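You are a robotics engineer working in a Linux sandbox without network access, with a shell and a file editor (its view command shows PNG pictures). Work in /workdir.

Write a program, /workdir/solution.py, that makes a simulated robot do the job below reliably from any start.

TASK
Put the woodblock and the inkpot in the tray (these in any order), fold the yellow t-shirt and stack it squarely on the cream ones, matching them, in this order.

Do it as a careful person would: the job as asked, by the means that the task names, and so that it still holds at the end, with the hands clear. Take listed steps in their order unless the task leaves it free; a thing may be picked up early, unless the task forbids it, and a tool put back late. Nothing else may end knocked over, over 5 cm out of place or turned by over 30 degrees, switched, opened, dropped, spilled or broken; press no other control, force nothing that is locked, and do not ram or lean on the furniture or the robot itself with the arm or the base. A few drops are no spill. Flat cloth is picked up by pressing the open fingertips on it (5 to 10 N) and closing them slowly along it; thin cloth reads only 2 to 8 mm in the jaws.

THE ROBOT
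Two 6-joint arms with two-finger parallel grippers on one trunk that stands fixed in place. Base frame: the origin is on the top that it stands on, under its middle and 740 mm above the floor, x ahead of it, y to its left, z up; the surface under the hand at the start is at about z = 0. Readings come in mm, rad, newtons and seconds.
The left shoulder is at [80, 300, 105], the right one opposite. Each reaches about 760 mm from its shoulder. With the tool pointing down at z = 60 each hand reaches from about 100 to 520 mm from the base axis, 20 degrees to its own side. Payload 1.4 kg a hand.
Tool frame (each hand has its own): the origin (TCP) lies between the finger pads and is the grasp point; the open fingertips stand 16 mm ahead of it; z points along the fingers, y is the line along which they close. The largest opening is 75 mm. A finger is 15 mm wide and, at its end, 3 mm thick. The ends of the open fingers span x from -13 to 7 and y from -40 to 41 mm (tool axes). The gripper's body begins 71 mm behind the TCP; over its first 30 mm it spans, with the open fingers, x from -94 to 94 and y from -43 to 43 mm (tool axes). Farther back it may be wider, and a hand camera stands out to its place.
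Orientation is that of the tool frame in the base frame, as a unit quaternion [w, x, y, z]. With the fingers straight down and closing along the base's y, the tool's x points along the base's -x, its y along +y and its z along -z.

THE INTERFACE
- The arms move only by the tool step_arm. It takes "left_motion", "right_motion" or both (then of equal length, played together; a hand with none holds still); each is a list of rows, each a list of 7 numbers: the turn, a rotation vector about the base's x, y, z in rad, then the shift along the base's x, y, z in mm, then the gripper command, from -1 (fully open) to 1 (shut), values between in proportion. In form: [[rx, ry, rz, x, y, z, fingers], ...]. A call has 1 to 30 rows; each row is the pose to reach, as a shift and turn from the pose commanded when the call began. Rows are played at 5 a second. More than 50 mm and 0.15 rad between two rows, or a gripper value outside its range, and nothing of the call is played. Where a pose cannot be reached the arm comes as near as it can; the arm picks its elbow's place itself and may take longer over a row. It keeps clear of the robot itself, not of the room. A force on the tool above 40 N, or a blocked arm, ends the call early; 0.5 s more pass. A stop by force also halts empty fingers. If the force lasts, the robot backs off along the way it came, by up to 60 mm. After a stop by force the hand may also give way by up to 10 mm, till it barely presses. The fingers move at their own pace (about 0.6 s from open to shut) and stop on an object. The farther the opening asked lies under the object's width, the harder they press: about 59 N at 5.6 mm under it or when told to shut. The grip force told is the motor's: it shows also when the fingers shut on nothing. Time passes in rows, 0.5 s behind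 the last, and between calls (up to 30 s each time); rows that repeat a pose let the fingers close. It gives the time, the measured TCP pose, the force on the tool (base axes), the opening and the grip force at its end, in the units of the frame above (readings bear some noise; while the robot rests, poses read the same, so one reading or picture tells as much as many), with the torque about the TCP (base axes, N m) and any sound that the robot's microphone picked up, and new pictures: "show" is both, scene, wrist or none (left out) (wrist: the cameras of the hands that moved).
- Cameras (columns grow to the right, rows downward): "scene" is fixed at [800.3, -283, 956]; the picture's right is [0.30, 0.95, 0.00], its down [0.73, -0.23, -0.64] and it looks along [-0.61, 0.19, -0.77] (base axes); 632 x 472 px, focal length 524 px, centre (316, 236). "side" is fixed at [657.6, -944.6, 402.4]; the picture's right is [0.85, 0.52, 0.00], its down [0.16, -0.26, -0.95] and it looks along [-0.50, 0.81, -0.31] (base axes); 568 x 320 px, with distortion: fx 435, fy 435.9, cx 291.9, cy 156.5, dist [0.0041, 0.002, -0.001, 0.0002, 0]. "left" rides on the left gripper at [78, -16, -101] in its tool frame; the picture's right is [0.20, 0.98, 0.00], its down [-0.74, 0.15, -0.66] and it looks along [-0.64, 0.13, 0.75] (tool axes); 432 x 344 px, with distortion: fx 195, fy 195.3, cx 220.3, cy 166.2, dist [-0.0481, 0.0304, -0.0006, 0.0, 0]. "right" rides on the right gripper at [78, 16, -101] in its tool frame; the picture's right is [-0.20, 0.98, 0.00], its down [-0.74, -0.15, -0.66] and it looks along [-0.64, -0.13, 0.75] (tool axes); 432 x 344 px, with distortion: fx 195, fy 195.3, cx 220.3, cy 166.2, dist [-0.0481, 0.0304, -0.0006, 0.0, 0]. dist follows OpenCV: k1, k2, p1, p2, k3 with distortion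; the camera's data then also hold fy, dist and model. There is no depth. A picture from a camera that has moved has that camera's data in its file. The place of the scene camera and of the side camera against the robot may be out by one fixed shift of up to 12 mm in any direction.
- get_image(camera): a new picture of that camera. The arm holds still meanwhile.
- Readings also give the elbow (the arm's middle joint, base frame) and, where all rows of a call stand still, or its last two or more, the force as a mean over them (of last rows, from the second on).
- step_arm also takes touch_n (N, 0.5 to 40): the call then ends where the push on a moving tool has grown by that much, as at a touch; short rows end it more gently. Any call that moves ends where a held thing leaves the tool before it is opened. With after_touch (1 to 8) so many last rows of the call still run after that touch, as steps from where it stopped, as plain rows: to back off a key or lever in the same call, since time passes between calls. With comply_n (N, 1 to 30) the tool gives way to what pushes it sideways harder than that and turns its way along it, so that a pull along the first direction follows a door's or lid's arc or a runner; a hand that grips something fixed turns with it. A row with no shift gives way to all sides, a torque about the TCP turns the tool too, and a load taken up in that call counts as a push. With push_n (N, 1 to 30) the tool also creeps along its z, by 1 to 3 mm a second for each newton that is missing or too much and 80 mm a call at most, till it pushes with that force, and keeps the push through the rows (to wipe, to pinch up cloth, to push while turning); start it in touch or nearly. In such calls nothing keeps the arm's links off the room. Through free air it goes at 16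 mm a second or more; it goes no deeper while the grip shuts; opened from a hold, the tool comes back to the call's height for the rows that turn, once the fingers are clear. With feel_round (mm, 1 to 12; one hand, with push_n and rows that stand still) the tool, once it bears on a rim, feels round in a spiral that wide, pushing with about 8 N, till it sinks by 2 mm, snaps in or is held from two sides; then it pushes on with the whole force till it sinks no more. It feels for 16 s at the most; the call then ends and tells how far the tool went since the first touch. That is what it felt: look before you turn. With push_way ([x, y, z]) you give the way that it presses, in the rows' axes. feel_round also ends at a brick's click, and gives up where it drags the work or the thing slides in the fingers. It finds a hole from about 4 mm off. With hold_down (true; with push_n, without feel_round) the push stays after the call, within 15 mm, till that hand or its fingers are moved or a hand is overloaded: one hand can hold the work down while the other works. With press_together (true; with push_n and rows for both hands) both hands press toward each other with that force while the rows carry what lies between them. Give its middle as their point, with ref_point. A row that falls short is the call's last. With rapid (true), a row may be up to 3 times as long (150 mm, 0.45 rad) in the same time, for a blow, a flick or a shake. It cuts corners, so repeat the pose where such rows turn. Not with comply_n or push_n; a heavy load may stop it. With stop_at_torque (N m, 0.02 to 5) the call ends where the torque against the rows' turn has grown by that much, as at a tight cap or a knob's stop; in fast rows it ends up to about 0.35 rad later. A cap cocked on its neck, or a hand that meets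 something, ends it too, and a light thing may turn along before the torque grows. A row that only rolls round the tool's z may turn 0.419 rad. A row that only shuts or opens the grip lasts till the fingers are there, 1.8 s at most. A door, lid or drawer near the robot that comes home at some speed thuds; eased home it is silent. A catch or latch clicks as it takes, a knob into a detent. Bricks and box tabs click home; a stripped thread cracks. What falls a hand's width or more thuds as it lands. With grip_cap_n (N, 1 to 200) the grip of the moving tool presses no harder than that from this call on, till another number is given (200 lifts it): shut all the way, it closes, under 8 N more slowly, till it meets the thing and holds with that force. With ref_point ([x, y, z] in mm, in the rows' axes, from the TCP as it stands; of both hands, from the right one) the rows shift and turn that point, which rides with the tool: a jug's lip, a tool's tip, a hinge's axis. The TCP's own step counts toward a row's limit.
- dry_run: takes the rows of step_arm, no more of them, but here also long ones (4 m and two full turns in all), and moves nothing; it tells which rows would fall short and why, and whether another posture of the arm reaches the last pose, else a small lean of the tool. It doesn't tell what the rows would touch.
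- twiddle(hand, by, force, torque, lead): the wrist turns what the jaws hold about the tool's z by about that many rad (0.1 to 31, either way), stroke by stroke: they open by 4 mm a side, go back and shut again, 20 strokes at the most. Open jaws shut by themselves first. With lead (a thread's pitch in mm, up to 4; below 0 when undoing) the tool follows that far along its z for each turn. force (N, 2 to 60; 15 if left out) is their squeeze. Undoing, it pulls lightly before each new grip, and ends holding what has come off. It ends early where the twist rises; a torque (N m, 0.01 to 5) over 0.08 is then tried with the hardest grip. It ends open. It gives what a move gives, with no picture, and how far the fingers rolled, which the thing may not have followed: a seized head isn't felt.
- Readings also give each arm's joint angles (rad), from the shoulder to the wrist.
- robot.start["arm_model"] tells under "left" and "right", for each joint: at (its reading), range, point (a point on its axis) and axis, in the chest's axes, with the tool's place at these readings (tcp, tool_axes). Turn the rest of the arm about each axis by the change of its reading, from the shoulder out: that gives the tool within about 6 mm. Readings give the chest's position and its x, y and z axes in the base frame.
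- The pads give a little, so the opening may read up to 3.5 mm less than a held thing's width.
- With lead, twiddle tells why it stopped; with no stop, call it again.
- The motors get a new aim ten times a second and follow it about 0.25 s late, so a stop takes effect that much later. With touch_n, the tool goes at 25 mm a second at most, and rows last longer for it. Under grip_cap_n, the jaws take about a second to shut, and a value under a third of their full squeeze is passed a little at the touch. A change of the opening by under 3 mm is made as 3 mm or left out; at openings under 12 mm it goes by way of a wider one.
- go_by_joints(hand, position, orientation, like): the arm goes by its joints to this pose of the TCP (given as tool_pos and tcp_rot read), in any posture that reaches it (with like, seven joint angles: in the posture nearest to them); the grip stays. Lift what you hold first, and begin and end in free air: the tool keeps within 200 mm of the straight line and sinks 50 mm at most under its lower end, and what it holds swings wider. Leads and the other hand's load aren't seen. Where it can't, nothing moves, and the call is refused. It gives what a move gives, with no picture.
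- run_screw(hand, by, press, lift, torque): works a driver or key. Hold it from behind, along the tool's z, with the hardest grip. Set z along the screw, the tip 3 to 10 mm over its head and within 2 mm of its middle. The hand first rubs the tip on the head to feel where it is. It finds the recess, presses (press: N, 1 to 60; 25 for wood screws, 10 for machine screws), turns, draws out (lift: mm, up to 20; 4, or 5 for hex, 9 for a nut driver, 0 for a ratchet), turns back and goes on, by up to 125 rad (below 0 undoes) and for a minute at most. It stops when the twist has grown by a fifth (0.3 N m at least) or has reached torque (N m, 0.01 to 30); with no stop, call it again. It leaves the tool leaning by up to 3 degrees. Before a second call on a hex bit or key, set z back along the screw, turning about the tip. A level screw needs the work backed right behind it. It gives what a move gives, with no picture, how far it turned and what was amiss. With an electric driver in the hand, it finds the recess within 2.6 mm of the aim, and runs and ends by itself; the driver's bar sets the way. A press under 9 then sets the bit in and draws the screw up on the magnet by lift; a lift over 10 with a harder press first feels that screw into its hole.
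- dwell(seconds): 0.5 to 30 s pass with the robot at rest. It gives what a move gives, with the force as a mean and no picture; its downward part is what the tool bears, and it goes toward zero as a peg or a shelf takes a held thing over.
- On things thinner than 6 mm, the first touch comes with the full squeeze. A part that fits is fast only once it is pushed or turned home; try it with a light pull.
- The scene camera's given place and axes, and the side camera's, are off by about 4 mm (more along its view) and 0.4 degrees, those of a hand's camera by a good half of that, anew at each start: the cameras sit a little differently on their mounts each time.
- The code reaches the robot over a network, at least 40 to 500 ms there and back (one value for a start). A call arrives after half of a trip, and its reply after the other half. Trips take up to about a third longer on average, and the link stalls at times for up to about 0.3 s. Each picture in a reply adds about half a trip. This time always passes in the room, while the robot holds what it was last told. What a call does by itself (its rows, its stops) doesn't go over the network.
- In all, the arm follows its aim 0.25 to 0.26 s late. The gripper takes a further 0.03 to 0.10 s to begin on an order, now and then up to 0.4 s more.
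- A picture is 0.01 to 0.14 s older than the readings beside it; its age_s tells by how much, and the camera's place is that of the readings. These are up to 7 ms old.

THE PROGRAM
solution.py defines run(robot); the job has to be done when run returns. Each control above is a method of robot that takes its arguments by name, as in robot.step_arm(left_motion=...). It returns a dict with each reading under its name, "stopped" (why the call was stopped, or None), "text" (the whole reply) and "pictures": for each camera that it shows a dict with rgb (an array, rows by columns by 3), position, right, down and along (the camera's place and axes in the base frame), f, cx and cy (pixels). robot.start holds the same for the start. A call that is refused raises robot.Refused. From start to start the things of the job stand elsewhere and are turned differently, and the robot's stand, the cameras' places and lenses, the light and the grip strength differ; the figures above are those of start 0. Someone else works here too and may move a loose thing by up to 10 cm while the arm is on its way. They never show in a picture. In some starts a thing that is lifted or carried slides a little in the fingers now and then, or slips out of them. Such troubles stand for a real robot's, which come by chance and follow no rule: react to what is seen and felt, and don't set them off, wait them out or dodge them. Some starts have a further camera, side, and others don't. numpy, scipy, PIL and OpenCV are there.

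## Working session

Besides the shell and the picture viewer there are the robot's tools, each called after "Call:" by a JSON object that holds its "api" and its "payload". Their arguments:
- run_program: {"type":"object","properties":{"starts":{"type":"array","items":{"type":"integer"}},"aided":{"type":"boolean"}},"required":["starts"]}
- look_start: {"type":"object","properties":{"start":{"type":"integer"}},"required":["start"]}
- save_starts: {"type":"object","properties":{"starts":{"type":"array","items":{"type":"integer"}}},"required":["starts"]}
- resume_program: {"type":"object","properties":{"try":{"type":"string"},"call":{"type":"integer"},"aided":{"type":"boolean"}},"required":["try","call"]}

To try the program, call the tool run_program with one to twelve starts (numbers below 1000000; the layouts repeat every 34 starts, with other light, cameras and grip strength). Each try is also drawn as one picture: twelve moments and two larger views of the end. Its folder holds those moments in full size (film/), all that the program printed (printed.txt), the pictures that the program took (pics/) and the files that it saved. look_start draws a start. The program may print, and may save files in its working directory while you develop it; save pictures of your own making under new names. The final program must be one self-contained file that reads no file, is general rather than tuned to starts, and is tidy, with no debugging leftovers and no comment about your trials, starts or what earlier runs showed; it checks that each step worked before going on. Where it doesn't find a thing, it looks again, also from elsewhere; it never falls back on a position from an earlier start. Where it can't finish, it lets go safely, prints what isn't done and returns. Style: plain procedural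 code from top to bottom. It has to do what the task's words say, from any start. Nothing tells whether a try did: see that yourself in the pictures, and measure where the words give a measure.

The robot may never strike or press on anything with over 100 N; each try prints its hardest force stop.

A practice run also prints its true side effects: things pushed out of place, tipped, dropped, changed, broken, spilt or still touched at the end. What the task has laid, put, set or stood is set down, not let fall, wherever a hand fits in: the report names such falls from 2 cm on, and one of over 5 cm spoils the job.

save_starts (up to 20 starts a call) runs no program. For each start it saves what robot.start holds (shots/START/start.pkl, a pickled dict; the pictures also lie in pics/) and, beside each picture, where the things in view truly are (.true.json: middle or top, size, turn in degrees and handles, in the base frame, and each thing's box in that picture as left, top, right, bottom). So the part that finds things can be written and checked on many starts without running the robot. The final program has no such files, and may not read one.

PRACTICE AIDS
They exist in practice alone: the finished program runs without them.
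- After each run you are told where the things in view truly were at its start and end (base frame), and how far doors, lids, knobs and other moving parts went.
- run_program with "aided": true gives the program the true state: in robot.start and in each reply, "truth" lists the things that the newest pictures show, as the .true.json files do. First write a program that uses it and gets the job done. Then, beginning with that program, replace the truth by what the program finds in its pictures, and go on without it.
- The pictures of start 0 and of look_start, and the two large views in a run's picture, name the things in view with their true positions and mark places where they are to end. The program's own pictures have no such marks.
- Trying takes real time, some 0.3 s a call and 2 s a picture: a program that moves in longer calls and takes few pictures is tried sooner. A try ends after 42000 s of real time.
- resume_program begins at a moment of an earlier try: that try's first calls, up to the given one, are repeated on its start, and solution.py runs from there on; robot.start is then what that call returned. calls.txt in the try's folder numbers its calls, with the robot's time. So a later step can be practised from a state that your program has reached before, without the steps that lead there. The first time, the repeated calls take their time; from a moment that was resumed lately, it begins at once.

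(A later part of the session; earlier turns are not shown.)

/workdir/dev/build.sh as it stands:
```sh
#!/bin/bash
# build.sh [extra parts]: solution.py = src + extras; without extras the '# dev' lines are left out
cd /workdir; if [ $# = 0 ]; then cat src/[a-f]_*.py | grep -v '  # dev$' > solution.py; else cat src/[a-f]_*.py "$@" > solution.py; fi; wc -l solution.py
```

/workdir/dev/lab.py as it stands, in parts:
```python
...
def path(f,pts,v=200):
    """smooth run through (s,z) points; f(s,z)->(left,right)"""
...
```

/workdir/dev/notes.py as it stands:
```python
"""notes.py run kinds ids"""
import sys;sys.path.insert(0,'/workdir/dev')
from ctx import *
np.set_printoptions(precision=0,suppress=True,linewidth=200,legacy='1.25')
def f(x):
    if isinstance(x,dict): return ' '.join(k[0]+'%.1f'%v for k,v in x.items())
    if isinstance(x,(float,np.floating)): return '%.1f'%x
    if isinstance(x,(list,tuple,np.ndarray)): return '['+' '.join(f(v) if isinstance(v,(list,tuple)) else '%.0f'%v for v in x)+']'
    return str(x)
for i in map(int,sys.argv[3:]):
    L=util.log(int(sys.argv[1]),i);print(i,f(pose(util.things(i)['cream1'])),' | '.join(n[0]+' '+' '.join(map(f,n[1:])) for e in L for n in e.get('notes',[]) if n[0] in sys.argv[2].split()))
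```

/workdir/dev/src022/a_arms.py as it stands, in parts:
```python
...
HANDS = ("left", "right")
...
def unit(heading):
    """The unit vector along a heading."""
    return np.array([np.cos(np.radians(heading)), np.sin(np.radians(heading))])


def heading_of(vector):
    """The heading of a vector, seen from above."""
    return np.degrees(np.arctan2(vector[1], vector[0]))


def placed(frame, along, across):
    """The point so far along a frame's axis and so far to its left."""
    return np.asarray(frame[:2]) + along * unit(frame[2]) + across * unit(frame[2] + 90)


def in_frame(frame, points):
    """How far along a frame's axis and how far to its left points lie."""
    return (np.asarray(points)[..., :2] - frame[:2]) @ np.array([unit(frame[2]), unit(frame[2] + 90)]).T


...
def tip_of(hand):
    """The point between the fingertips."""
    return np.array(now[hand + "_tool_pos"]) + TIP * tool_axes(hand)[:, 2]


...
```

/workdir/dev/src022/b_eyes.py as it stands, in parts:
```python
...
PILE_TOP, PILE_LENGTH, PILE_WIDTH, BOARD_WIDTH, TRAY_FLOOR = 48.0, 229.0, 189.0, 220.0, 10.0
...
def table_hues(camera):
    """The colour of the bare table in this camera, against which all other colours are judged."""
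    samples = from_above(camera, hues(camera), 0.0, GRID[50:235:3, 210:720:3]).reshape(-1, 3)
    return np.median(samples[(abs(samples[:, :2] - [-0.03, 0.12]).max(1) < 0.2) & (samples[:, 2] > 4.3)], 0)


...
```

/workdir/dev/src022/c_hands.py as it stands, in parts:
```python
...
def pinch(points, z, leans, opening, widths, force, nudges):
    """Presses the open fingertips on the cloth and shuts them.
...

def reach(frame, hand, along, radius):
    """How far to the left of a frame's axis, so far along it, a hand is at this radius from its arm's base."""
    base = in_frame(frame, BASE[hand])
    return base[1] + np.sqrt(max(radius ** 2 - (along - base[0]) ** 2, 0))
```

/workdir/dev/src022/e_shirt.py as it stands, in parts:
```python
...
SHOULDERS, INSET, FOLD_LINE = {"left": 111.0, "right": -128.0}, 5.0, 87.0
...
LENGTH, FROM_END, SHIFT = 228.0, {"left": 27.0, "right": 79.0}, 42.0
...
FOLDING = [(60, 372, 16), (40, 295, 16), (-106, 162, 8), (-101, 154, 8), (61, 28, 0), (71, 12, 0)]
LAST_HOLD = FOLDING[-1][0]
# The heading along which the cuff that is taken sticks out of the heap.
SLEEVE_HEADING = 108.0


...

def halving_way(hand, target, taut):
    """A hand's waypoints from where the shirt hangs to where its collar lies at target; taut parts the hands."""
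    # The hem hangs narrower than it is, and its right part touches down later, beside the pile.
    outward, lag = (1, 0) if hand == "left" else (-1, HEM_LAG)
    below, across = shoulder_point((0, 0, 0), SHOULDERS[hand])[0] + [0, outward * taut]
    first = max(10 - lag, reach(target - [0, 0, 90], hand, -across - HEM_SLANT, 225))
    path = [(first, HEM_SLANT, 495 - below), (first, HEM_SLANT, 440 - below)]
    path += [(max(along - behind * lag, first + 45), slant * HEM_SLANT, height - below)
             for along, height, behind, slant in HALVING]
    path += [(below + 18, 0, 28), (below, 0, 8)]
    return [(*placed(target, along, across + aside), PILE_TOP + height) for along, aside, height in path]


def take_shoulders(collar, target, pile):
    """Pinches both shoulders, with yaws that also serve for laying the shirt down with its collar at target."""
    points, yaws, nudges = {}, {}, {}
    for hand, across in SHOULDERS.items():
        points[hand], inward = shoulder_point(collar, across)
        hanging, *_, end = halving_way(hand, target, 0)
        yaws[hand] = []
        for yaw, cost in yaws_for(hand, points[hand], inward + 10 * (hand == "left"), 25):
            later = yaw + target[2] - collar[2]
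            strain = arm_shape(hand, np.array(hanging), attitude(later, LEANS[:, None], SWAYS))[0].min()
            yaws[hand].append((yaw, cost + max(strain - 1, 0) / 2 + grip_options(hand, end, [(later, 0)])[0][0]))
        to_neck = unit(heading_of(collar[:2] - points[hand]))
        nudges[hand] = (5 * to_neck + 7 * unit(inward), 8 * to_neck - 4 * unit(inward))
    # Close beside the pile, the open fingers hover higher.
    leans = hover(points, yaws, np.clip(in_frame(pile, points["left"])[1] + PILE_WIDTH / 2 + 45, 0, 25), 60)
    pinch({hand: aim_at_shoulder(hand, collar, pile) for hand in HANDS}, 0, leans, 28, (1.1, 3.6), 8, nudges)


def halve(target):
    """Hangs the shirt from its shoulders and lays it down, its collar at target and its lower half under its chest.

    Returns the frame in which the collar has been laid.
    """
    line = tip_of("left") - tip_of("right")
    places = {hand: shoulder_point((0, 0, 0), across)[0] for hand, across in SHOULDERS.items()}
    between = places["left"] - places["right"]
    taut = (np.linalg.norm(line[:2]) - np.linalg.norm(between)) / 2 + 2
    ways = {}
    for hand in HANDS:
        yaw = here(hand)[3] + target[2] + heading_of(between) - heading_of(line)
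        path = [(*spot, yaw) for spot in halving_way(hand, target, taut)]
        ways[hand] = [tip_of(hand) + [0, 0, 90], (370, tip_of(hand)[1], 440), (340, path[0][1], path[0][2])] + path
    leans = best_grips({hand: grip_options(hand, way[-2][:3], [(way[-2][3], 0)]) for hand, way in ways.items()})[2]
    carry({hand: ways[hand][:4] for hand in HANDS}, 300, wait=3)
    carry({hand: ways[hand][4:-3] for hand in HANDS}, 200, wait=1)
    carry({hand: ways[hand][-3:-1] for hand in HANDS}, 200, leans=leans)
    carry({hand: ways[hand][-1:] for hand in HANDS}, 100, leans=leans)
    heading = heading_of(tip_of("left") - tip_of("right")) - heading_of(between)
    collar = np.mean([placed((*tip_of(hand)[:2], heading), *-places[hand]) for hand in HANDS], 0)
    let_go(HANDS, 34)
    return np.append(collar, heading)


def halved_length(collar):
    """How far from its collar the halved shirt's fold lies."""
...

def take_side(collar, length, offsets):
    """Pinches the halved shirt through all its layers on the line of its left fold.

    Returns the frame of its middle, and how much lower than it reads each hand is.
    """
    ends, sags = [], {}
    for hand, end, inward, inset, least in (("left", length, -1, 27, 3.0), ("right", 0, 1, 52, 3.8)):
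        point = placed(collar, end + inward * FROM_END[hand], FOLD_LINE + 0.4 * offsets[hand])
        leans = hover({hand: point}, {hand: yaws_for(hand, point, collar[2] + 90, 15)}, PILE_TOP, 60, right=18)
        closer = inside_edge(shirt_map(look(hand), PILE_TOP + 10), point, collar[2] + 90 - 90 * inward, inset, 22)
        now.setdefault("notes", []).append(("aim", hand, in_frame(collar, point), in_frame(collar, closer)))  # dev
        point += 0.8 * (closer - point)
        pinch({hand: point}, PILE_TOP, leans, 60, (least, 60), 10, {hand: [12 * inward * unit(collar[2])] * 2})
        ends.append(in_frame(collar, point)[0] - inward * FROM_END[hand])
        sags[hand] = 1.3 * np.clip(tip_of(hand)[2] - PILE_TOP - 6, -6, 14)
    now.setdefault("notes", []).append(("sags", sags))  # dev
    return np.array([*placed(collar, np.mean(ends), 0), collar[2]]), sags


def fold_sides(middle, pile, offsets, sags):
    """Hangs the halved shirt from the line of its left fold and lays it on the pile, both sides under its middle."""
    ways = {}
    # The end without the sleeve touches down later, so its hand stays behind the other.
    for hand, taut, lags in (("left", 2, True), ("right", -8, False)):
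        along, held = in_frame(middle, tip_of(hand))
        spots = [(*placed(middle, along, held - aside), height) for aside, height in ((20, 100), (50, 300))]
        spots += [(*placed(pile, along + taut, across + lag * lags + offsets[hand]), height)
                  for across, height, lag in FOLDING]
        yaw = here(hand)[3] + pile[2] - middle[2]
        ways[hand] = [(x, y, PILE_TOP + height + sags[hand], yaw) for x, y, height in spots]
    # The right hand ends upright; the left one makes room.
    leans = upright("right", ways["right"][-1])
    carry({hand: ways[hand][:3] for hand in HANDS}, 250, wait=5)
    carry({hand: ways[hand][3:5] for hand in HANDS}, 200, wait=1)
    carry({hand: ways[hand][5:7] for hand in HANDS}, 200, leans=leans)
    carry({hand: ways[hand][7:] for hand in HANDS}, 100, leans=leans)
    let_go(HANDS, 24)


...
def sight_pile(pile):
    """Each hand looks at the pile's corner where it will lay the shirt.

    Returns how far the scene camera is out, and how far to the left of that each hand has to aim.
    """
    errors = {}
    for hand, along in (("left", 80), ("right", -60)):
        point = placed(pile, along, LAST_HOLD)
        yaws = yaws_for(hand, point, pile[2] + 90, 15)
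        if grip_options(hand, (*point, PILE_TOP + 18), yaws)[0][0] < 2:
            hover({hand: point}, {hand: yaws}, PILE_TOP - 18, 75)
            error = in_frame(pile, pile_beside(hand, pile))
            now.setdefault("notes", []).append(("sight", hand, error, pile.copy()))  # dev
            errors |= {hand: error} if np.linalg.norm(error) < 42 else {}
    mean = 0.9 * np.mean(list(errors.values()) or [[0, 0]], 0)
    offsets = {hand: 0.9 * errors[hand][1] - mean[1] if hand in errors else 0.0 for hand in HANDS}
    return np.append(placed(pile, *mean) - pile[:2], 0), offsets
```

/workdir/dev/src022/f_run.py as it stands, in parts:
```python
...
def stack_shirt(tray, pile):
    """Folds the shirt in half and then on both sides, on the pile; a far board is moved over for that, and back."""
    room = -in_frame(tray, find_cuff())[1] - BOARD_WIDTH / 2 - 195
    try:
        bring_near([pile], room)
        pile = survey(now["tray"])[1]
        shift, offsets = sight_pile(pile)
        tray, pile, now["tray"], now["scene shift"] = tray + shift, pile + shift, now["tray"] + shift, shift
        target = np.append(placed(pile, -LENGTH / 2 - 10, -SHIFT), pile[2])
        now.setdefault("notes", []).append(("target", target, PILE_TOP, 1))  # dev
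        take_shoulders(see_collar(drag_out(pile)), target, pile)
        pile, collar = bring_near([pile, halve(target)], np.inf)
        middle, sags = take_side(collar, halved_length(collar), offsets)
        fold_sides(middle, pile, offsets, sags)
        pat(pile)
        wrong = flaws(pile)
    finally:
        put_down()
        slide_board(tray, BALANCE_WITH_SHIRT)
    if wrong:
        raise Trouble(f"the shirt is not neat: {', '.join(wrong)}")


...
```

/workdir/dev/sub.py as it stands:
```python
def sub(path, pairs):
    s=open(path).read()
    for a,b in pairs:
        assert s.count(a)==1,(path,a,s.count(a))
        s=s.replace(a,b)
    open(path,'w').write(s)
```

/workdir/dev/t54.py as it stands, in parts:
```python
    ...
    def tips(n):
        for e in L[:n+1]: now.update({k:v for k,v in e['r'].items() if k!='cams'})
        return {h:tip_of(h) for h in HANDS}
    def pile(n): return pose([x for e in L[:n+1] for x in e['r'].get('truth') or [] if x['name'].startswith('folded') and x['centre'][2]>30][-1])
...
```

View /workdir/runs/022_start337/pics/000_left.png

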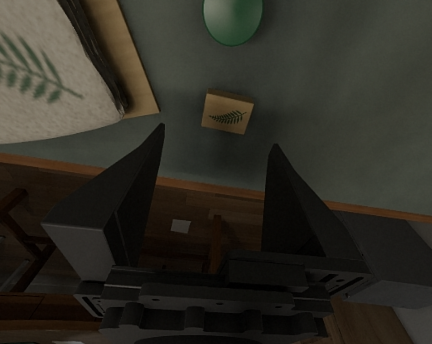

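```bash
cd /workdir && cat > /tmp/ed.py <<'E'
import sys;sys.path.insert(0,'dev')
from sub import sub
sub('src/b_eyes.py',[('''    return np.median(samples[(abs(samples[:, :2] - [-0.03, 0.12]).max(1) < 0.2) & (samples[:, 2] > 4.3)], 0)
''','''    grey = samples[(abs(samples[:, :2] - [-0.03, 0.12]).max(1) < 0.2) & (samples[:, 2] > 3)]
    return np.median(grey[grey[:, 2] > np.median(grey[:, 2]) - 0.4], 0)
''')])
sub('src/c_hands.py',[('''def reach(frame,''','''def allowance(droop, height):
    """How much farther out and higher a drooping hand aims: it points down when it is low, and ahead when high."""
    return droop * np.array([np.interp(height, [30, 170, 350], shares) for shares in ([1, 0.65, 0.35], [0.3, 0.8, 1])])


def reach(frame,''')])
sub('src/e_shirt.py',[
('''def halving_way(hand, target, taut):''','''def halving_way(hand, target, taut, droop):'''),
('''    return [(*placed(target, along, across + aside), PILE_TOP + height) for along, aside, height in path]
''','''    path = [np.add(spot, [0, *allowance(droop, spot[2])]) for spot in path]
    return [(*placed(target, along, across + aside), PILE_TOP + height) for along, aside, height in path]
'''),
('''def take_shoulders(collar, target, pile):''','''def take_shoulders(collar, target, pile, droops):'''),
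('''halving_way(hand, target, 0)''','''halving_way(hand, target, 0, droops[hand])'''),
('''def halve(target):''','''def halve(target, droops):'''),
('''halving_way(hand, target, taut)]''','''halving_way(hand, target, taut, droops[hand])]'''),
('''    heading = heading_of(tip_of("left") - tip_of("right")) - heading_of(between)
    collar = np.mean([placed((*tip_of(hand)[:2], heading), *-places[hand]) for hand in HANDS], 0)
''','''    tips = {hand: tip_of(hand)[:2] - droops[hand] * unit(target[2] + 90) for hand in HANDS}
    heading = heading_of(tips["left"] - tips["right"]) - heading_of(between)
    collar = np.mean([placed((*tips[hand], heading), *-places[hand]) for hand in HANDS], 0)
'''),
('''def take_side(collar, length, offsets):''','''def take_side(collar, length, pile, droops):'''),
('''    Returns the frame of its middle, and how much lower than it reads each hand is.''',
 '''    Returns the frame of its middle, and how far each hand sags, as told by the height that it reads on the pile.'''),
('''    for hand, end, inward, inset, least in (("left", length, -1, 27, 3.0), ("right", 0, 1, 52, 3.8)):
        point = placed(collar, end + inward * FROM_END[hand], FOLD_LINE + 0.4 * offsets[hand])
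''','''    for hand, end, inward, inset, least in (("left", length, -1, 27, 3.0), ("right", 0, 1, 52, 3.8)):
        point = placed(collar, end + inward * FROM_END[hand], FOLD_LINE + droops[hand])
'''),
('''        pinch({hand: point}, PILE_TOP, leans, 60, (least, 60), 10, {hand: [12 * inward * unit(collar[2])] * 2})
        ends.append(in_frame(collar, point)[0] - inward * FROM_END[hand])
        sags[hand] = 1.3 * np.clip(tip_of(hand)[2] - PILE_TOP - 6, -6, 14)
''','''        ends.append(in_frame(collar, point)[0] - inward * FROM_END[hand])
        # The fingers must not press on the rounded end of the pile.
        point -= max(in_frame(pile, point)[0] - PILE_LENGTH / 2 + 22, 0) * unit(collar[2])
        pinch({hand: point}, PILE_TOP, leans, 60, (least, 60), 10, {hand: [12 * inward * unit(collar[2])] * 2})
        sags[hand] = SAG[hand] * np.clip(tip_of(hand)[2] - PILE_TOP - 6, -4, 11)
'''),
('''def fold_sides(middle, pile, offsets, sags):''','''def fold_sides(middle, pile, droops, sags):'''),
('''across + lag * lags + offsets[hand]), height)''','''across + lag * lags + allowance(droops[hand], height)[0]), height)'''),
('''PILE_TOP + height + sags[hand], yaw)''','''PILE_TOP + height + allowance(sags[hand], height)[1], yaw)'''),
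('''LAST_HOLD = FOLDING[-1][0]
''','''LAST_HOLD = FOLDING[-1][0]
# How many times more a hand sags when it is held high than when it presses on the pile.
SAG = {"left": 1.8, "right": 2.8}
'''),
('''    Returns how far the scene camera is out, and how far to the left of that each hand has to aim.
''','''    Returns how far the scene camera is out, and how far each hand droops; only the right one reaches far for it.
'''),
('''            errors |= {hand: error} if np.linalg.norm(error) < 42 else {}
    mean = 0.9 * np.mean(list(errors.values()) or [[0, 0]], 0)
    offsets = {hand: 0.9 * errors[hand][1] - mean[1] if hand in errors else 0.0 for hand in HANDS}
    return np.append(placed(pile, *mean) - pile[:2], 0), offsets
''','''            errors |= {hand: error} if np.linalg.norm(error) < {"left": 55, "right": 80}[hand] else {}
    left = errors.get("left", errors.get("right", np.zeros(2)) / 2)
    more = np.clip(errors.get("right", left) - left, -20, 42)
    return np.append(placed(pile, *(0.9 * left + more * [0.25, 0.1])) - pile[:2], 0), {"left": 0, "right": 0.9 * more[1]}
''')])
sub('src/f_run.py',[('shift, offsets =','shift, droops ='),('target, pile)\n','target, pile, droops)\n'),('halve(target)','halve(target, droops)'),
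('halved_length(collar), offsets)','halved_length(collar), pile, droops)'),('pile, offsets, sags)','pile, droops, sags)')])
E
python3 /tmp/ed.py && dev/build.sh && python3 dev/lint.py; python3 dev/t48.py 22:306,310,318,321,324,331,333,334,336,337,338,361 21:315,327,313,320,328,330,311,329,309,319,323,339 20:282,291,280,283,301,273,278,288,281,292,298,274
```

```text
1226 solution.py
unused top {'run'}
306 scene [ 2. -0.] l err[  4. -10.] rad/tan[ 7. -7.] miss[ -5.   4. -14.] att[26.  4.  0.] r426 age0.02 r err[3. 7.] rad/tan[8. 1.] miss[-6. -5. -6.] att[-59.  20.  -0.] r476 age0.02 {'l': 1, 'r': 4}
310 scene [ 7. -3.] l err[-12.  -5.] rad/tan[-9. -9.] miss[ 1. -3.  1.] att[23. 20. -0.] r486 age0.03 r err[11. -9.] rad/tan[ -2. -14.] miss[-2.  2. -5.] att[-49.  25.  -0.] r503 age0.04 {'l': -4, 'r': -4}
318 scene [10. -2.] l err[ 2. -7.] rad/tan[ 6. -5.] miss[ 3.  2. -1.] att[30. 11. -1.] r440 age0.02 r err[-3. -1.] rad/tan[-3.  2.] miss[-0.  0. -2.] att[-54.  15.  -0.] r467 age0.03 {'l': 4, 'r': -1}
321 scene [  3. -49.] l err[-6.  2.] rad/tan[-6. -2.] miss[-1.  1. -5.] att[37. 10. -0.] r439 age0.03 r err[-0.  3.] rad/tan[2. 2.] miss[ 7. -2. -0.] att[-43.  15.  -0.] r473 age0.04 {'l': -4, 'r': 2}
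324 scene [-2. -3.] l err[-4.  1.] rad/tan[-5. -1.] miss[-1.  0.  1.] att[31.  5. -0.] r403 age0.14 r err[-1. -3.] rad/tan[-3. -1.] miss[-0.  2. -1.] att[-51.  25.   0.] r497 age0.10 {'l': -5, 'r': 1}
331 scene [-1. -0.] l err[-14.   6.] rad/tan[-15.  -3.] miss[0. 2. 1.] att[34. 15.  0.] r461 age0.05 r err[1. 2.] rad/tan[2. 1.] miss[-2. -2. -5.] att[-46.  10.  -1.] r457 age0.04 {'l': -4, 'r': 2}
333 scene [23. -4.] l err[ 1. -3.] rad/tan[ 3. -2.] miss[ 5. -3. -3.] att[28. 15. -0.] r480 age0.05 r err[-19.  33.] rad/tan[16. 34.] miss[-1. -3.  1.] att[-55.  14.   0.] r459 age0.03 {'l': 2, 'r': 11}
334 scene [-7. -4.] l err[-12.   0.] rad/tan[-11.  -4.] miss[-1. -2.  1.] att[24. 15. -0.] r464 age0.04 r err[-4. 11.] rad/tan[8. 8.] miss[ 0.  1. -1.] att[-63.  15.   0.] r458 age0.05 {'l': -3, 'r': 6}
336 scene [  7. -11.] l err[ 5. -5.] rad/tan[ 7. -2.] miss[3. 0. 0.] att[24. 15. -0.] r479 age0.11 r err[-1. -2.] rad/tan[-2. -0.] miss[ 1. -0. -1.] att[-62.  10.  -0.] r450 age0.11 {'l': 4, 'r': -1}
337 scene [31. -7.] l err[-3. -2.] rad/tan[-1. -3.] miss[-1. -2.  1.] att[39.  0.  0.] r379 age0.03 r err[-21.  23.] rad/tan[-1. 31.] miss[ 1.  0. -4.] att[-40.  20.   0.] r491 age0.03 {'l': -8, 'r': 13}
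338 scene [ 13. -17.] l err[ 0. -3.] rad/tan[ 2. -3.] miss[ 2. -0. -1.] att[24. 21. -0.] r489 age0.09 r err[ 2. -9.] rad/tan[-6. -7.] miss[ 3. -4. -2.] att[-53.  25.  -0.] r494 age0.11 {'l': 0, 'r': -1}
361 scene [-17. -26.] l err[-6. -7.] rad/tan[ 0. -9.] miss[ 1. -2. -1.] att[43. -0. -1.] r404 age0.04 r err[-3. -4.] rad/tan[-5.  1.] miss[-2. -0. -2.] att[-53.   0.   0.] r402 age0.05 {'l': 0, 'r': 0}
315 scene [10. -2.] l err[-2. -4.] rad/tan[-0. -4.] miss[-0.  1. -2.] att[30. -0. -0.] r386 age0.02 r err[ 3. -6.] rad/tan[-4. -6.] miss[ 2.  1. -3.] att[-55.  25.  -0.] r490 age0.03 
327 scene [ -6. -14.] l err[-3. -5.] rad/tan[ 1. -6.] miss[-0. -2. -4.] att[41.  5. -0.] r412 age0.09 r err[-0. -2.] rad/tan[-2. -1.] miss[  2. -10.  -3.] att[-52.  -0.  -1.] r411 age0.09 
313 scene [-1.  2.] l err[ 0. -4.] rad/tan[ 2. -4.] miss[ 1. -1. -4.] att[26. 15.  0.] r460 age0.05 r err[-11.  18.] rad/tan[ 9. 19.] miss[ 2.  1. -0.] att[-50.  20.   1.] r483 age0.02 
320 scene [ 6. -2.] l err[-4.  3.] rad/tan[-4.  2.] miss[-1.  0.  3.] att[16. 15.  0.] r459 age0.03 r err[-6. -5.] rad/tan[-7.  4.] miss[-2. -3.  3.] att[-62.  25.  -0.] r491 age0.02 
328 scene [ 9. -7.] l err[-11.   3.] rad/tan[-11.   0.] miss[0. 2. 0.] att[18. 25.  0.] r511 age0.10 r err[ -9. -11.] rad/tan[-14.   3.] miss[-1. -0. -0.] att[-59.  15.   0.] r465 age0.09 
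330 scene [  2. -75.] l err[-5.  1.] rad/tan[-5. -1.] miss[-4.  1. -3.] att[26. 15. -0.] r469 age0.03 r err[3. 3.] rad/tan[ 4. -1.] miss[-4.  0. -7.] att[-54.  20.  -0.] r476 age0.04 
311 scene [ -8. -70.] l err[-8.  3.] rad/tan[-8. -1.] miss[-5.  2. -3.] att[30. 15. -0.] r471 age0.05 r err[-1. -4.] rad/tan[-4. -2.] miss[-1. -3.  1.] att[-50.  15.  -0.] r471 age0.04 
329 scene [   7. -122.] l err[-10.  -2.] rad/tan[-8. -6.] miss[0. 1. 1.] att[21. 25. -0.] r512 age0.04 r err[-21.   2.] rad/tan[-10.  19.] miss[-1. -1.  1.] att[-53.  20.   1.] r480 age0.03 
309 scene [ 3. -8.] l err[ 5. -3.] rad/tan[ 6. -1.] miss[-2. -1.  6.] att[21. 30. -0.] r532 age0.02 r err[ 5. -7.] rad/tan[-3. -8.] miss[-2.  2. -5.] att[-50.  20.  -0.] r482 age0.05 
319 scene [-11.  17.] l err[-6.  3.] rad/tan[-7.  0.] miss[-2.  2. -0.] att[21.  5. -0.] r420 age0.02 r err[-6. 23.] rad/tan[17. 17.] miss[ 2. -4. -3.] att[-51.  30.  -0.] r514 age0.03 
323 scene [ 8. -5.] l err[-7.  5.] rad/tan[-9.  0.] miss[ 1. -1.  4.] att[35. 10.  0.] r443 age0.05 r err[ 2. -1.] rad/tan[ 0. -2.] miss[ 1. -1.  3.] att[-54.   5.  -0.] r433 age0.04 
339 scene [  9. -15.] l err[-12.   5.] rad/tan[-13.  -0.] miss[-0. -4.  0.] att[25. 21.  0.] r492 age0.12 r err[-10.   2.] rad/tan[-4.  9.] miss[-1. -3. -0.] att[-55.  20.  -0.] r480 age0.12 
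282 scene [  -7. -140.] l err[-9. -1.] rad/tan[-9. -2.] miss[9. 0. 1.] att[ 7. 10.  0.] r424 age0.02 
291 scene [ -18. -122.] l err[-7. -1.] rad/tan[-7. -3.] miss[  7. -30.   0.] att[20. 14. -0.] r445 age0.05 r err[-8. 23.] rad/tan[17. 18.] miss[ 10. -35.  -5.] att[-63.  20.  -0.] r498 age0.03 
280 scene [ -20. -104.] l err[-7.  2.] rad/tan[-6.  2.] miss[ 16. -10.   1.] att[-3. 15. -0.] r454 age0.02 
283 scene [-37. -51.] l err[ 1. -1.] rad/tan[ 1. -1.] miss[ 14. -10.  -2.] att[32. 10. -0.] r436 age0.04 r err[-6. 26.] rad/tan[15. 22.] miss[ 9. -4.  2.] att[-41.  20.   0.] r493 age0.04 
301 scene [  -7. -284.] l err[7. 1.] rad/tan[7. 3.] miss[-0.  9. -1.] att[10. 15. -0.] r476 age0.03 
273 scene [   0. -182.] l err[-0. -2.] rad/tan[ 0. -2.] miss[-11.  -2.   2.] att[10. 10. -1.] r453 age0.03 r err[ 8. -6.] rad/tan[ -3. -10.] miss[-12.  -2.  -0.] att[121. -25.   0.] r541 age0.04 
278 scene [-8.  1.] l err[-9.  4.] rad/tan[-10.  -0.] miss[ 7. -1. -1.] att[24. 15.  0.] r472 age0.08 r err[-6. -3.] rad/tan[-5.  4.] miss[ 6. -3. -4.] att[-66.   5.  -0.] r435 age0.09 
288 scene [-6.  2.] l err[-14.   7.] rad/tan[-16.  -1.] miss[ 12. -11.  -2.] att[28. 20.  0.] r466 age0.04 r err[-0. -1.] rad/tan[-1. -0.] miss[ 12. -13.  -1.] att[-60.   6.  -0.] r438 age0.02 
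281 scene [ 1. -5.] l err[-3. -5.] rad/tan[-0. -6.] miss[-10.  -4.  -0.] att[32. -1. -1.] r377 age0.05 r err[ -4. -10.] rad/tan[-11.  -3.] miss[-8.  1. -1.] att[-55.  20.   0.] r480 age0.03 
292 scene [-2. -9.] l err[-9. -8.] rad/tan[ -3. -11.] miss[26. -5. -3.] att[33. 20. -0.] r463 age0.05 r err[  1. -11.] rad/tan[-9. -7.] miss[22. -7.  2.] att[-55.   5.  -1.] r419 age0.05 
298 scene [-2. -1.] l err[-12.  -5.] rad/tan[-9. -9.] miss[19. -9.  1.] att[20. 15.  0.] r445 age0.03 r err[6. 3.] rad/tan[ 6. -4.] miss[19. -6.  3.] att[-56.  30.  -0.] r508 age0.03 
274 scene [-1. -4.] l err[ 2. -6.] rad/tan[ 4. -5.] miss[ -6. -13.  -3.] att[26. 10. -0.] r461 age0.02 r err[ 2. -0.] rad/tan[ 1. -2.] miss[-10.  -6.   2.] att[-49.  20.   0.] r492 age0.04 
```

```bash
cd /workdir && cat dev/pair.sh; cat dev/var.py; sed -n 1,60p dev/spy.py; ls dev
```

```text
#!/bin/bash
# pair.sh "env a" "starts a" "env b" "starts b"
cd /workdir; export Q=1
(eval "$1 OUT=/tmp/o0.png python3 dev/sim.py $2" >/tmp/a.txt 2>&1 & eval "$3 OUT=/tmp/o1.png python3 dev/sim.py $4" >/tmp/b.txt 2>&1; wait); cat /tmp/a.txt /tmp/b.txt | grep -v "strain {}"
[ -z "$NOCLOTH" ] && python3 -c "
import cv2,numpy as np
cv2.imwrite('/workdir/pics/m.png',np.vstack([cv2.imread('/tmp/o%d.png'%k) for k in (0,1)]))"
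true


def before(spy):
    k=VAR['k']=layout() if 'cream1' in TRUTH else -1
_pat=pat;_flaws=flaws
def pat(pile):
    now['robot'].get_image(camera='scene');side_look()
    if TRUTH: report('laid')
    _pat(pile)
def flaws(pile):
    w=_flaws(pile);side_look()
    if TRUTH: report('end')
    wrist_views(pile)
    return w


# ---------------------------------------------------------------- practice logger
import pickle,time,os,sys
LOG=[];TRUTH={};TAG=['start'];VAR={}
class Spy:
    def __init__(s,robot): s.r=robot;s.Refused=robot.Refused;s.start=s.keep(robot.start,None)
    def keep(s,r,args):
        for x in r.get('truth') or []:
            n=x['name']
            if n=='tray' and 'top' in x: n='traytop'
            if n.startswith('folded'): n='cream%d'%(x['centre'][2]>30)
            TRUTH[n]=x
        q={k:v for k,v in r.items() if k!='pictures'};q['cams']={c:{k:v for k,v in p.items() if k!='rgb'} for c,p in (r.get('pictures') or {}).items()}
        if LOG: LOG[-1]['notes']=now.pop('notes',[])+now.pop('fits',[])
        LOG.append(dict(tag=TAG[0],args=args,r=q,wall=time.time(),strain=now.pop('strain',None),opening=dict(now.get('opening',{})),state={k:now[k] for k in('scene shift',) if k in now}))
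        with open('log.pkl','wb') as f: pickle.dump(LOG,f)
        if r.get('stopped') or 'out of reach' in r.get('text',''): print('STOP',TAG[0],r.get('stopped'),[l[:120] for l in r['text'].split('\n') if 'out of reach' in l])
        r={k:v for k,v in r.items() if k!='truth'};r.setdefault('pictures',{});return r
    def name(s):
        f=sys._getframe(2);ns=[]
        while f and f.f_code.co_name!='run': ns.append(f.f_code.co_name);f=f.f_back
        ns=[n for n in ns[::-1] if n not in('move','play','fold_shirt','stack_shirt','main','side_look')];TAG[0]='.'.join(ns[:1]+ns[1:][-1:])
    def step_arm(s,**k):
        s.name()
        if 'show' not in k:
            if TAG[0] in('halve.carry','fold_sides.carry') and not any(now['opening'].values()) and sum(e['tag']==TAG[0] and 'scene' in e['r']['cams'] for e in LOG)<2 and len(k['left_motion'])<30: k['show']='scene'
            elif TAG[0].endswith('.pinch') and k.get('push_n'): k['show']='wrist'
        r=s.keep(s.r.step_arm(**k),k)
        if k.get('show')=='scene' and not any(now['opening'].values()) and 'side' in s.start['pictures'] and VAR.get('side',1): s.keep(s.r.get_image(camera='side'),{})
        return r
    def get_image(s,**k): s.name();return s.keep(s.r.get_image(**k),k)
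def note(*a): now.setdefault('notes',[]).append(a)
def say(*a): note(*a);print(*[np.round(x,1) if isinstance(x,(float,np.ndarray,np.floating)) else x for x in a])
def side_look():
    if 'side' in now['robot'].start['pictures']: now['robot'].get_image(camera='side')
main=run
def run(robot):
    spy=Spy(robot)
    try:
        if 'before' in globals(): before(spy)
        main(spy)
        if 'after' in globals(): after()
    except Exception as e:
        import traceback;print('TROUBLE',repr(e)[:200],[t.lineno for t in traceback.extract_tb(e.__traceback__)])
    LOG[-1]['notes']=now.pop('notes',[])+now.pop('fits',[])
    with open('log.pkl','wb') as f: pickle.dump(LOG,f)
all.py
b.sh
b_eyes006.py
bench.txt
bs.py
build.sh
chk.sh
cloth.py
ctx.py
fake.py
fin.py
gaps.py
jit.py
kin.py
lab.py
lib0.py
lib1.py
lint.py
mont.py
moved.py
notes.py
p1.py
p13.py
p14.py
p16.py
p17.py
p19.py
p2.py
p_probe006.py
pair.sh
piles.py
probe006.py
r.sh
replay.py
sheet.py
sim.py
spy.py
src008
src010
src011
src012
src014
src015
src016
src017
src020
src021
src022
strip.py
sub.py
t1.py
t10.py
t11.py
t12.py
t13.py
t14.py
t15.py
t16.py
t17.py
t18.py
t19.py
t2.py
t20.py
t21.py
t22.py
t23.py
t24.py
t25.py
t26.py
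t27.py
t28.py
t29.py
t3.py
t30.py
t31.py
t32.py
t33.py
t34.py
t35.py
t36.py
t37.py
t38.py
t39.py
t4.py
t40.py
t41.py
t42.py
t43.py
t44.py
t45.py
t46.py
t47.py
t48.py
t49.py
t5.py
t50.py
t51.py
t52.py
t53.py
t54.py
t55.py
t6.py
t7.py
t8.py
t9.py
two.sh
util.py
var.py
var_sight.py
wall.py
wr.py
```

```bash
cd /workdir && dev/build.sh dev/spy.py dev/piles.py dev/var.py && sed -n 1,80p dev/sim.py; cat dev/piles.py
```

```text
1309 solution.py
"""stand-in robot: kinematics, lag, the local cloth and flat-shaded pictures"""
import sys,os,pickle,json,time,numpy as np,cv2
sys.path.insert(0,'/workdir/dev')
import util,kin,lab,cloth
from lab import HANDS as LH,A3,tick,boxtris,X,V,at
from kin import Rot,Rz
HS=('left','right')
np.set_printoptions(precision=1,suppress=True,linewidth=200,legacy='1.25');COLS=int(os.environ.get('COLS',8))
CLOTH=not os.environ.get('NOCLOTH')
class Sim:
    class Refused(Exception): pass
    def __init__(s,i,g):
        s.g=g;s.s0=util.start(i);s.T=util.things(i);s.t=0;s.n=0;s.i=i;s.ims=[];s.dragged=False;s.held={};s.worst={}
        s.c={h:(np.array(s.s0[h+'_tool_pos']),Rot.from_quat(np.roll(s.s0[h+'_tcp_rot'],-1)).as_matrix(),75.) for h in HS}
        b=s.T['stock board'];p=s.T['cream1'];s.front=480 if b['centre'][0]<310 else 530 if b['centre'][0]<355 else 580
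        cloth.material(*[(15,.5,.6),(13,.8,.4),(17,.4,.8)][int(os.environ.get('MAT',0))])
        lab.world(s.front,(*p['centre'][:2],p['yaw']-90));s.err=np.random.RandomState(i).randn(3)*[6,6,2]
        cloth.flat(np.array(s.T['yellow t-shirt']['centre'][:2])-[100,0],0);c=X[:,:2].mean(0);X[:,:2]=c+(X[:,:2]-c)*.5
        for h in LH.values(): h['at']=[]
        s.start=s.rep(['scene','left','right'])
    def balls(s,h): p,R,_=s.c[h];return s.g['arm_shape'](h,p+16*R[:,2],R)[1]
    def picture(s,name):
        c={k:v for k,v in s.s0['pictures'][name].items() if k!='rgb'};H,W=s.s0['pictures'][name]['rgb'].shape[:2]
        if name in HS:
            p,R,_=s.c[name];p0=np.array(s.s0[name+'_tool_pos']);R0=Rot.from_quat(np.roll(s.s0[name+'_tcp_rot'],-1)).as_matrix();M=R@R0.T
            c.update(position=p+M@(c['position']-p0),**{k:M@c[k] for k in('right','down','along')})
        c['dist']=None;t=dict(c);t['position']=c['position']+(s.err if name=='scene' else 0)
        def project(A): d=A-t['position'];z=d@t['along'];return np.c_[util.proj(t,A),np.where(z>5,1/np.maximum(z,1),-1)]
        B=[]
        for n,col in(('stock board',(205,170,120)),('cream1',(235,230,215)),('cream0',(235,230,215)),('tray',(70,100,160)),('inkpot',(50,110,75)),('woodblock',(205,165,115))):
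            x=s.T[n];B+=[boxtris(np.array(x['centre']),np.array([20.3,5.5,20]),a,col) for a in range(0,180,30)] if n=='inkpot' else [boxtris(np.array(x['centre']),np.array(x['size'])/2,x['yaw'],col)]
        im,m,z=cloth.draw(project,t['position'],W,H,(np.vstack([b[0] for b in B]),np.vstack([b[1] for b in B])))
        v,u=np.mgrid[:H,:W];ray=((u-t['cx'])/t['f'])[...,None]*t['right']+((v-t['cy'])/t.get('fy',t['f']))[...,None]*t['down']+t['along']
        P=t['position']+ray*(t['position'][2]/np.maximum(-ray[...,2],1e-3))[...,None];im[~m]=np.where((P[...,0]<s.front)[...,None],(132,142,126),(110,75,50))[~m]
        for h in HS:
            if h==name: continue
            for b,r in zip(s.balls(h),s.g['RADII']):
                q=project(b[None])[0]
                if q[2]>0: im[((u-q[0])**2+(v-q[1])**2<(r*t['f']*q[2])**2)&(z<q[2])]=(55,55,58)
        c['rgb']=np.clip(im,0,255).astype(np.uint8);return c
    def rep(s,cams=(),text=''):
        r=dict(time_s=s.t,stopped=None,text=text,pictures={c:s.picture(c) for c in cams})
        for h,(p,R,w) in s.c.items():
            r[h+'_tool_pos']=list(p);r[h+'_tcp_rot']=list(np.roll(Rot.from_matrix(R).as_quat(),1));r[h+'_force']=[0,0,0];r[h+'_mean force']=[0,0,0]
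            r[h+'_grip_width']=max(w,min(s.T[s.held[h][0]]['size'][:2])-2 if h in s.held else (4.2 if 'side' in str(s.g.get('TAG')) else 2.6) if LH[h[0]]['at'] or not(CLOTH and s.dragged) else 0)
        y=s.T['yellow t-shirt']
        if s.dragged:
            rect=cv2.boxPoints(cv2.minAreaRect(X[:,:2].astype(np.float32)))
            y=dict(name=y['name'],centre=X[:,:3].mean(0).tolist(),own_corners=[at(*a).round().tolist() for a in((440,-166),(440,166),(165,205),(165,-205))],neck=((at(0,60)+at(0,-60)+at(12,0))/3).tolist(),top_z=float(X[:,2].max()),corners=[[*map(float,q),0] for q in rect])
        r['truth']=[x for n,x in s.T.items() if n!='yellow t-shirt']+[y]
        if 'scene' in cams or 'side' in cams: tg=s.g.get('TAG',[s.n])[0];hang=any(H['at'] for H in LH.values());lab.shot('',('x' if 'sides' in tg else 'y') if hang else 't',520);s.ims.append((tg,lab.IMS[-1] if 'scene' in cams and s.dragged else None))
        return r
    def get_image(s,camera): s.t+=.3;return s.rep([camera])
    def dry_run(s,**k): return s.rep()
    def grab(s,h,p,R,w):
        z0=p[2]+16*R[2,2];c0=p+16*R[:,2];H=LH[h[0]];J=[];ex=R[:,0]*[1,1,0];ex/=np.linalg.norm(ex);ey=R[:,1];up=A3(0,0,1)
        for x in(-6,5):
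            for k in(-1,0,1):
                c=c0+x*ex+k*w/2*ey;hs=cloth.hits(c);n=len(hs)
                for j,(z,t,wt) in enumerate(hs):
                    cur=A3(c[0],c[1],z);m=n-1-j;q1=c0+x*ex+(k*(1.6+2.2*m)*ey+(1.5+2*m)*up if k else (w/2-1+2.2*m)*up);qp=c+(1.2+2.1*m)*up
                    a=[t,wt,R.T@(cur-p),cur];H['at'].append(a);J.append((a,a[2].copy(),R.T@(q1-p),R.T@(qp-p),k))
        return J
    def step_arm(s,left_motion=None,right_motion=None,rapid=False,push_n=None,show='none',**kw):
        s.n+=1;M={h:m for h,m in zip(HS,(left_motion,right_motion)) if m};n=len(left_motion or right_motion);text='';tag=s.g.get('TAG',[s.n])[0]
        assert all(len(m)==n for m in M.values()) and 1<=n<=30 and not(rapid and push_n)
        seq={}
        for h,m in M.items():
            p0,R0,w0=s.c[h];seq[h]=[s.c[h]];k=3 if rapid else 1
            for row in m:
                p=p0+row[3:6];R=Rot.from_rotvec(row[:3]).as_matrix()@R0;lp,lR,_=seq[h][-1]
                assert np.linalg.norm(p-lp)<=50*k and Rot.from_matrix(R@lR.T).magnitude()<=.15*k and abs(row[6])<=1,(h,tag,np.linalg.norm(p-lp),Rot.from_matrix(R@lR.T).magnitude(),row[6])
                q,mg=kin.ik(h,p,R)
                if mg<0: s.worst[tag,h,'unreach']=min(s.worst.get((tag,h,'unreach'),0),round(mg,2))
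                dq=np.abs(q-kin.ik(h,lp,lR)[0]).max()
                if dq>.62: s.worst[tag,h,'jump']=max(s.worst.get((tag,h,'jump'),0),round(dq,2))
                seq[h].append((p,R,37.5*(1-row[6])))
        for k in range(1,n+1):
            for h in M: s.c[h]=seq[h][k]
            d=s.g['gap'](s.balls('left'),s.g['RADII'],s.balls('right'),s.g['RADII'])
PILES=[(359,42),(431,231),(401,40),(430,-12),(412,34),(415,97),(362,-27),(394,28),(453,308),(339,78),(421,364),(409,147),(366,27),(382,62),(368,34),(388,93),(370,-19),(353,-2),(373,79),(410,190),(364,-21),(342,5),(389,-15),(433,110),(404,100),(398,7),(387,58),(371,-3),(378,4),(463,376),(370,-3),(356,91),(407,36),(402,20)]
def truepile(): b=TRUTH['cream1'];return np.array([*b['centre'][:2],b['yaw']%180-90])
def layout(): c=TRUTH['cream1']['centre'] if 'cream1' in TRUTH else (0,0);return int(np.argmin([np.hypot(*np.subtract(p,c[:2])) for p in PILES]))
def report(t):
    y=TRUTH['yellow t-shirt'];c=in_frame(truepile(),y['corners']);note(t,c.min(0),c.max(0),in_frame(truepile(),y['neck']),y['top_z']-48)
def wrist_views(pile):
    move({'right':swing('right',(300,-330,170),0,50)},600)
    for a,b in((40,-40),(-70,40)):
        p=placed(pile,a,b);move({'left':swing('left',(*p,170),0,75)},500,show='wrist')
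```

```bash
cd /workdir && cat > dev/chk2.sh <<'E'
#!/bin/bash
# chk2.sh "starts a" "starts b": planner check without cloth, with a drooping right hand
S='SET="find_collar=lambda s,g,d,h,b:(1,g);inside_edge=lambda s,p,i,n,d:p;flaws=lambda p:[];end_of=lambda s,h,r,n=None:np.array(TRUTH[\"yellow t-shirt\"][\"own_corners\"][2][:2])+[-5,12.];sight_pile=(lambda f:lambda p:(f(p)[0],dict(left=0,right=28)))(sight_pile);take_side=(lambda f:lambda *a:(f(*a)[0],dict(left=5,right=26)))(take_side)"'
NOCLOTH=1 dev/pair.sh "$S" "$1" "$S" "$2"
E
chmod +x dev/chk2.sh; time N="push slid" dev/chk2.sh "7 11 13 19" "27 31 26 28" 2>&1 | cut -c1-400
```

```text
start 7 time 135.1 calls 63 cpu 10.9 {('<lambda>.hover', 'gap'): 15, ('<lambda>.let_go', 'gap'): 11, ('fold_sides.let_go', 'gap'): 14} 

start 11 time 184.7 calls 83 cpu 13.8 {} 
('push', 'left', 0, 0.0012500000000000002, array([  14.3, -101.8])) ('slid', array([ 1.7, 21.1]), 0.0) ('push', 'right', 0, 0.0012500000000000002, array([-17.4, 122.8])) ('slid', array([ -0.1, -22.1]), 0.0) ('push', 'left', 0, 0.0012500000000000002, array([  4.8, -21.5])) ('slid', array([-0.6,  7.6]), 0.0)
start 13 time 141.3 calls 64 cpu 11.5 {('<lambda>.hover', 'gap'): 12, ('<lambda>.let_go', 'gap'): -5} 

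start 19 time 182.5 calls 84 cpu 11.7 {('<lambda>.hover', 'gap'): 12, ('<lambda>.let_go', 'gap'): 5, ('fold_sides.carry', 'gap'): 13, ('fold_sides.let_go', 'gap'): 15} 
('push', 'left', 0, 0.0012500000000000002, array([-15.2, -86.3])) ('slid', array([ -5.8, -64.7]), 0.0) ('push', 'left', 0, 0.0012500000000000002, array([-11.4, -63.9])) ('slid', array([1.3, 7.6]), 0.0) ('push', 'right', 0, 0.0012500000000000002, array([16.2, 90.1])) ('slid', array([27.6, 49.2]), 9.0) ('push', 'right', 0, 0.0012500000000000002, array([ 9.8, 50. ])) ('slid', array([6.1, 0.9]), 4.0)
start 27 time 135.5 calls 63 cpu 10.5 {('<lambda>.pinch', 'gap'): 14, ('<lambda>.let_go', 'gap'): 11} 

start 31 time 146.9 calls 66 cpu 12.0 {('fold_sides.let_go', 'gap'): 14} 

start 26 time 189.1 calls 88 cpu 15.2 {('<lambda>.let_go', 'gap'): 10, ('<lambda>.pinch', 'gap'): 12} 
('push', 'left', 0, 0.0012500000000000002, array([-10.3, -58.6])) ('slid', array([ 3.5, 20.9]), 0.0) ('push', 'right', 0, 0.0012500000000000002, array([15.2, 80. ])) ('slid', array([ -2.6, -23. ]), 1.0) ('push', 'left', 0, 0.0012500000000000002, array([ -3.8, -22.8])) ('slid', array([-0.3,  9.3]), 0.0)
start 28 time 136.1 calls 63 cpu 9.9 {('<lambda>.hover', 'gap'): 13, ('<lambda>.pinch', 'gap'): 8, ('<lambda>.let_go', 'gap'): -2, ('fold_sides.carry', 'gap'): 11, ('fold_sides.let_go', 'gap'): 4} 

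   strain {('halve.carry', 'r'): 2.8, ('<lambda>.pinch', 'l'): 3.4}
real	0m50.244s
user	1m35.467s
sys	0m1.892s
```

```bash
cd /workdir && python3 dev/t10.py 21 330 328 >/dev/null 2>&1; python3 dev/notes.py 21 "lengths aim end outline held" 330 | cut -c1-600
```

```text
330 [404 100 7] held r2.5 | held l2.2 r2.5 | lengths [224 226 226] [271 -42 -2] | aim left [199 87] [209 87] | held l4.5 | aim right [79 87] [69 87] | held r3.1 | held r5.9 | outline [-96 -73] [162 107] 87.2 | end [-91 -79] [167 95] [-92 10] 33.0
```

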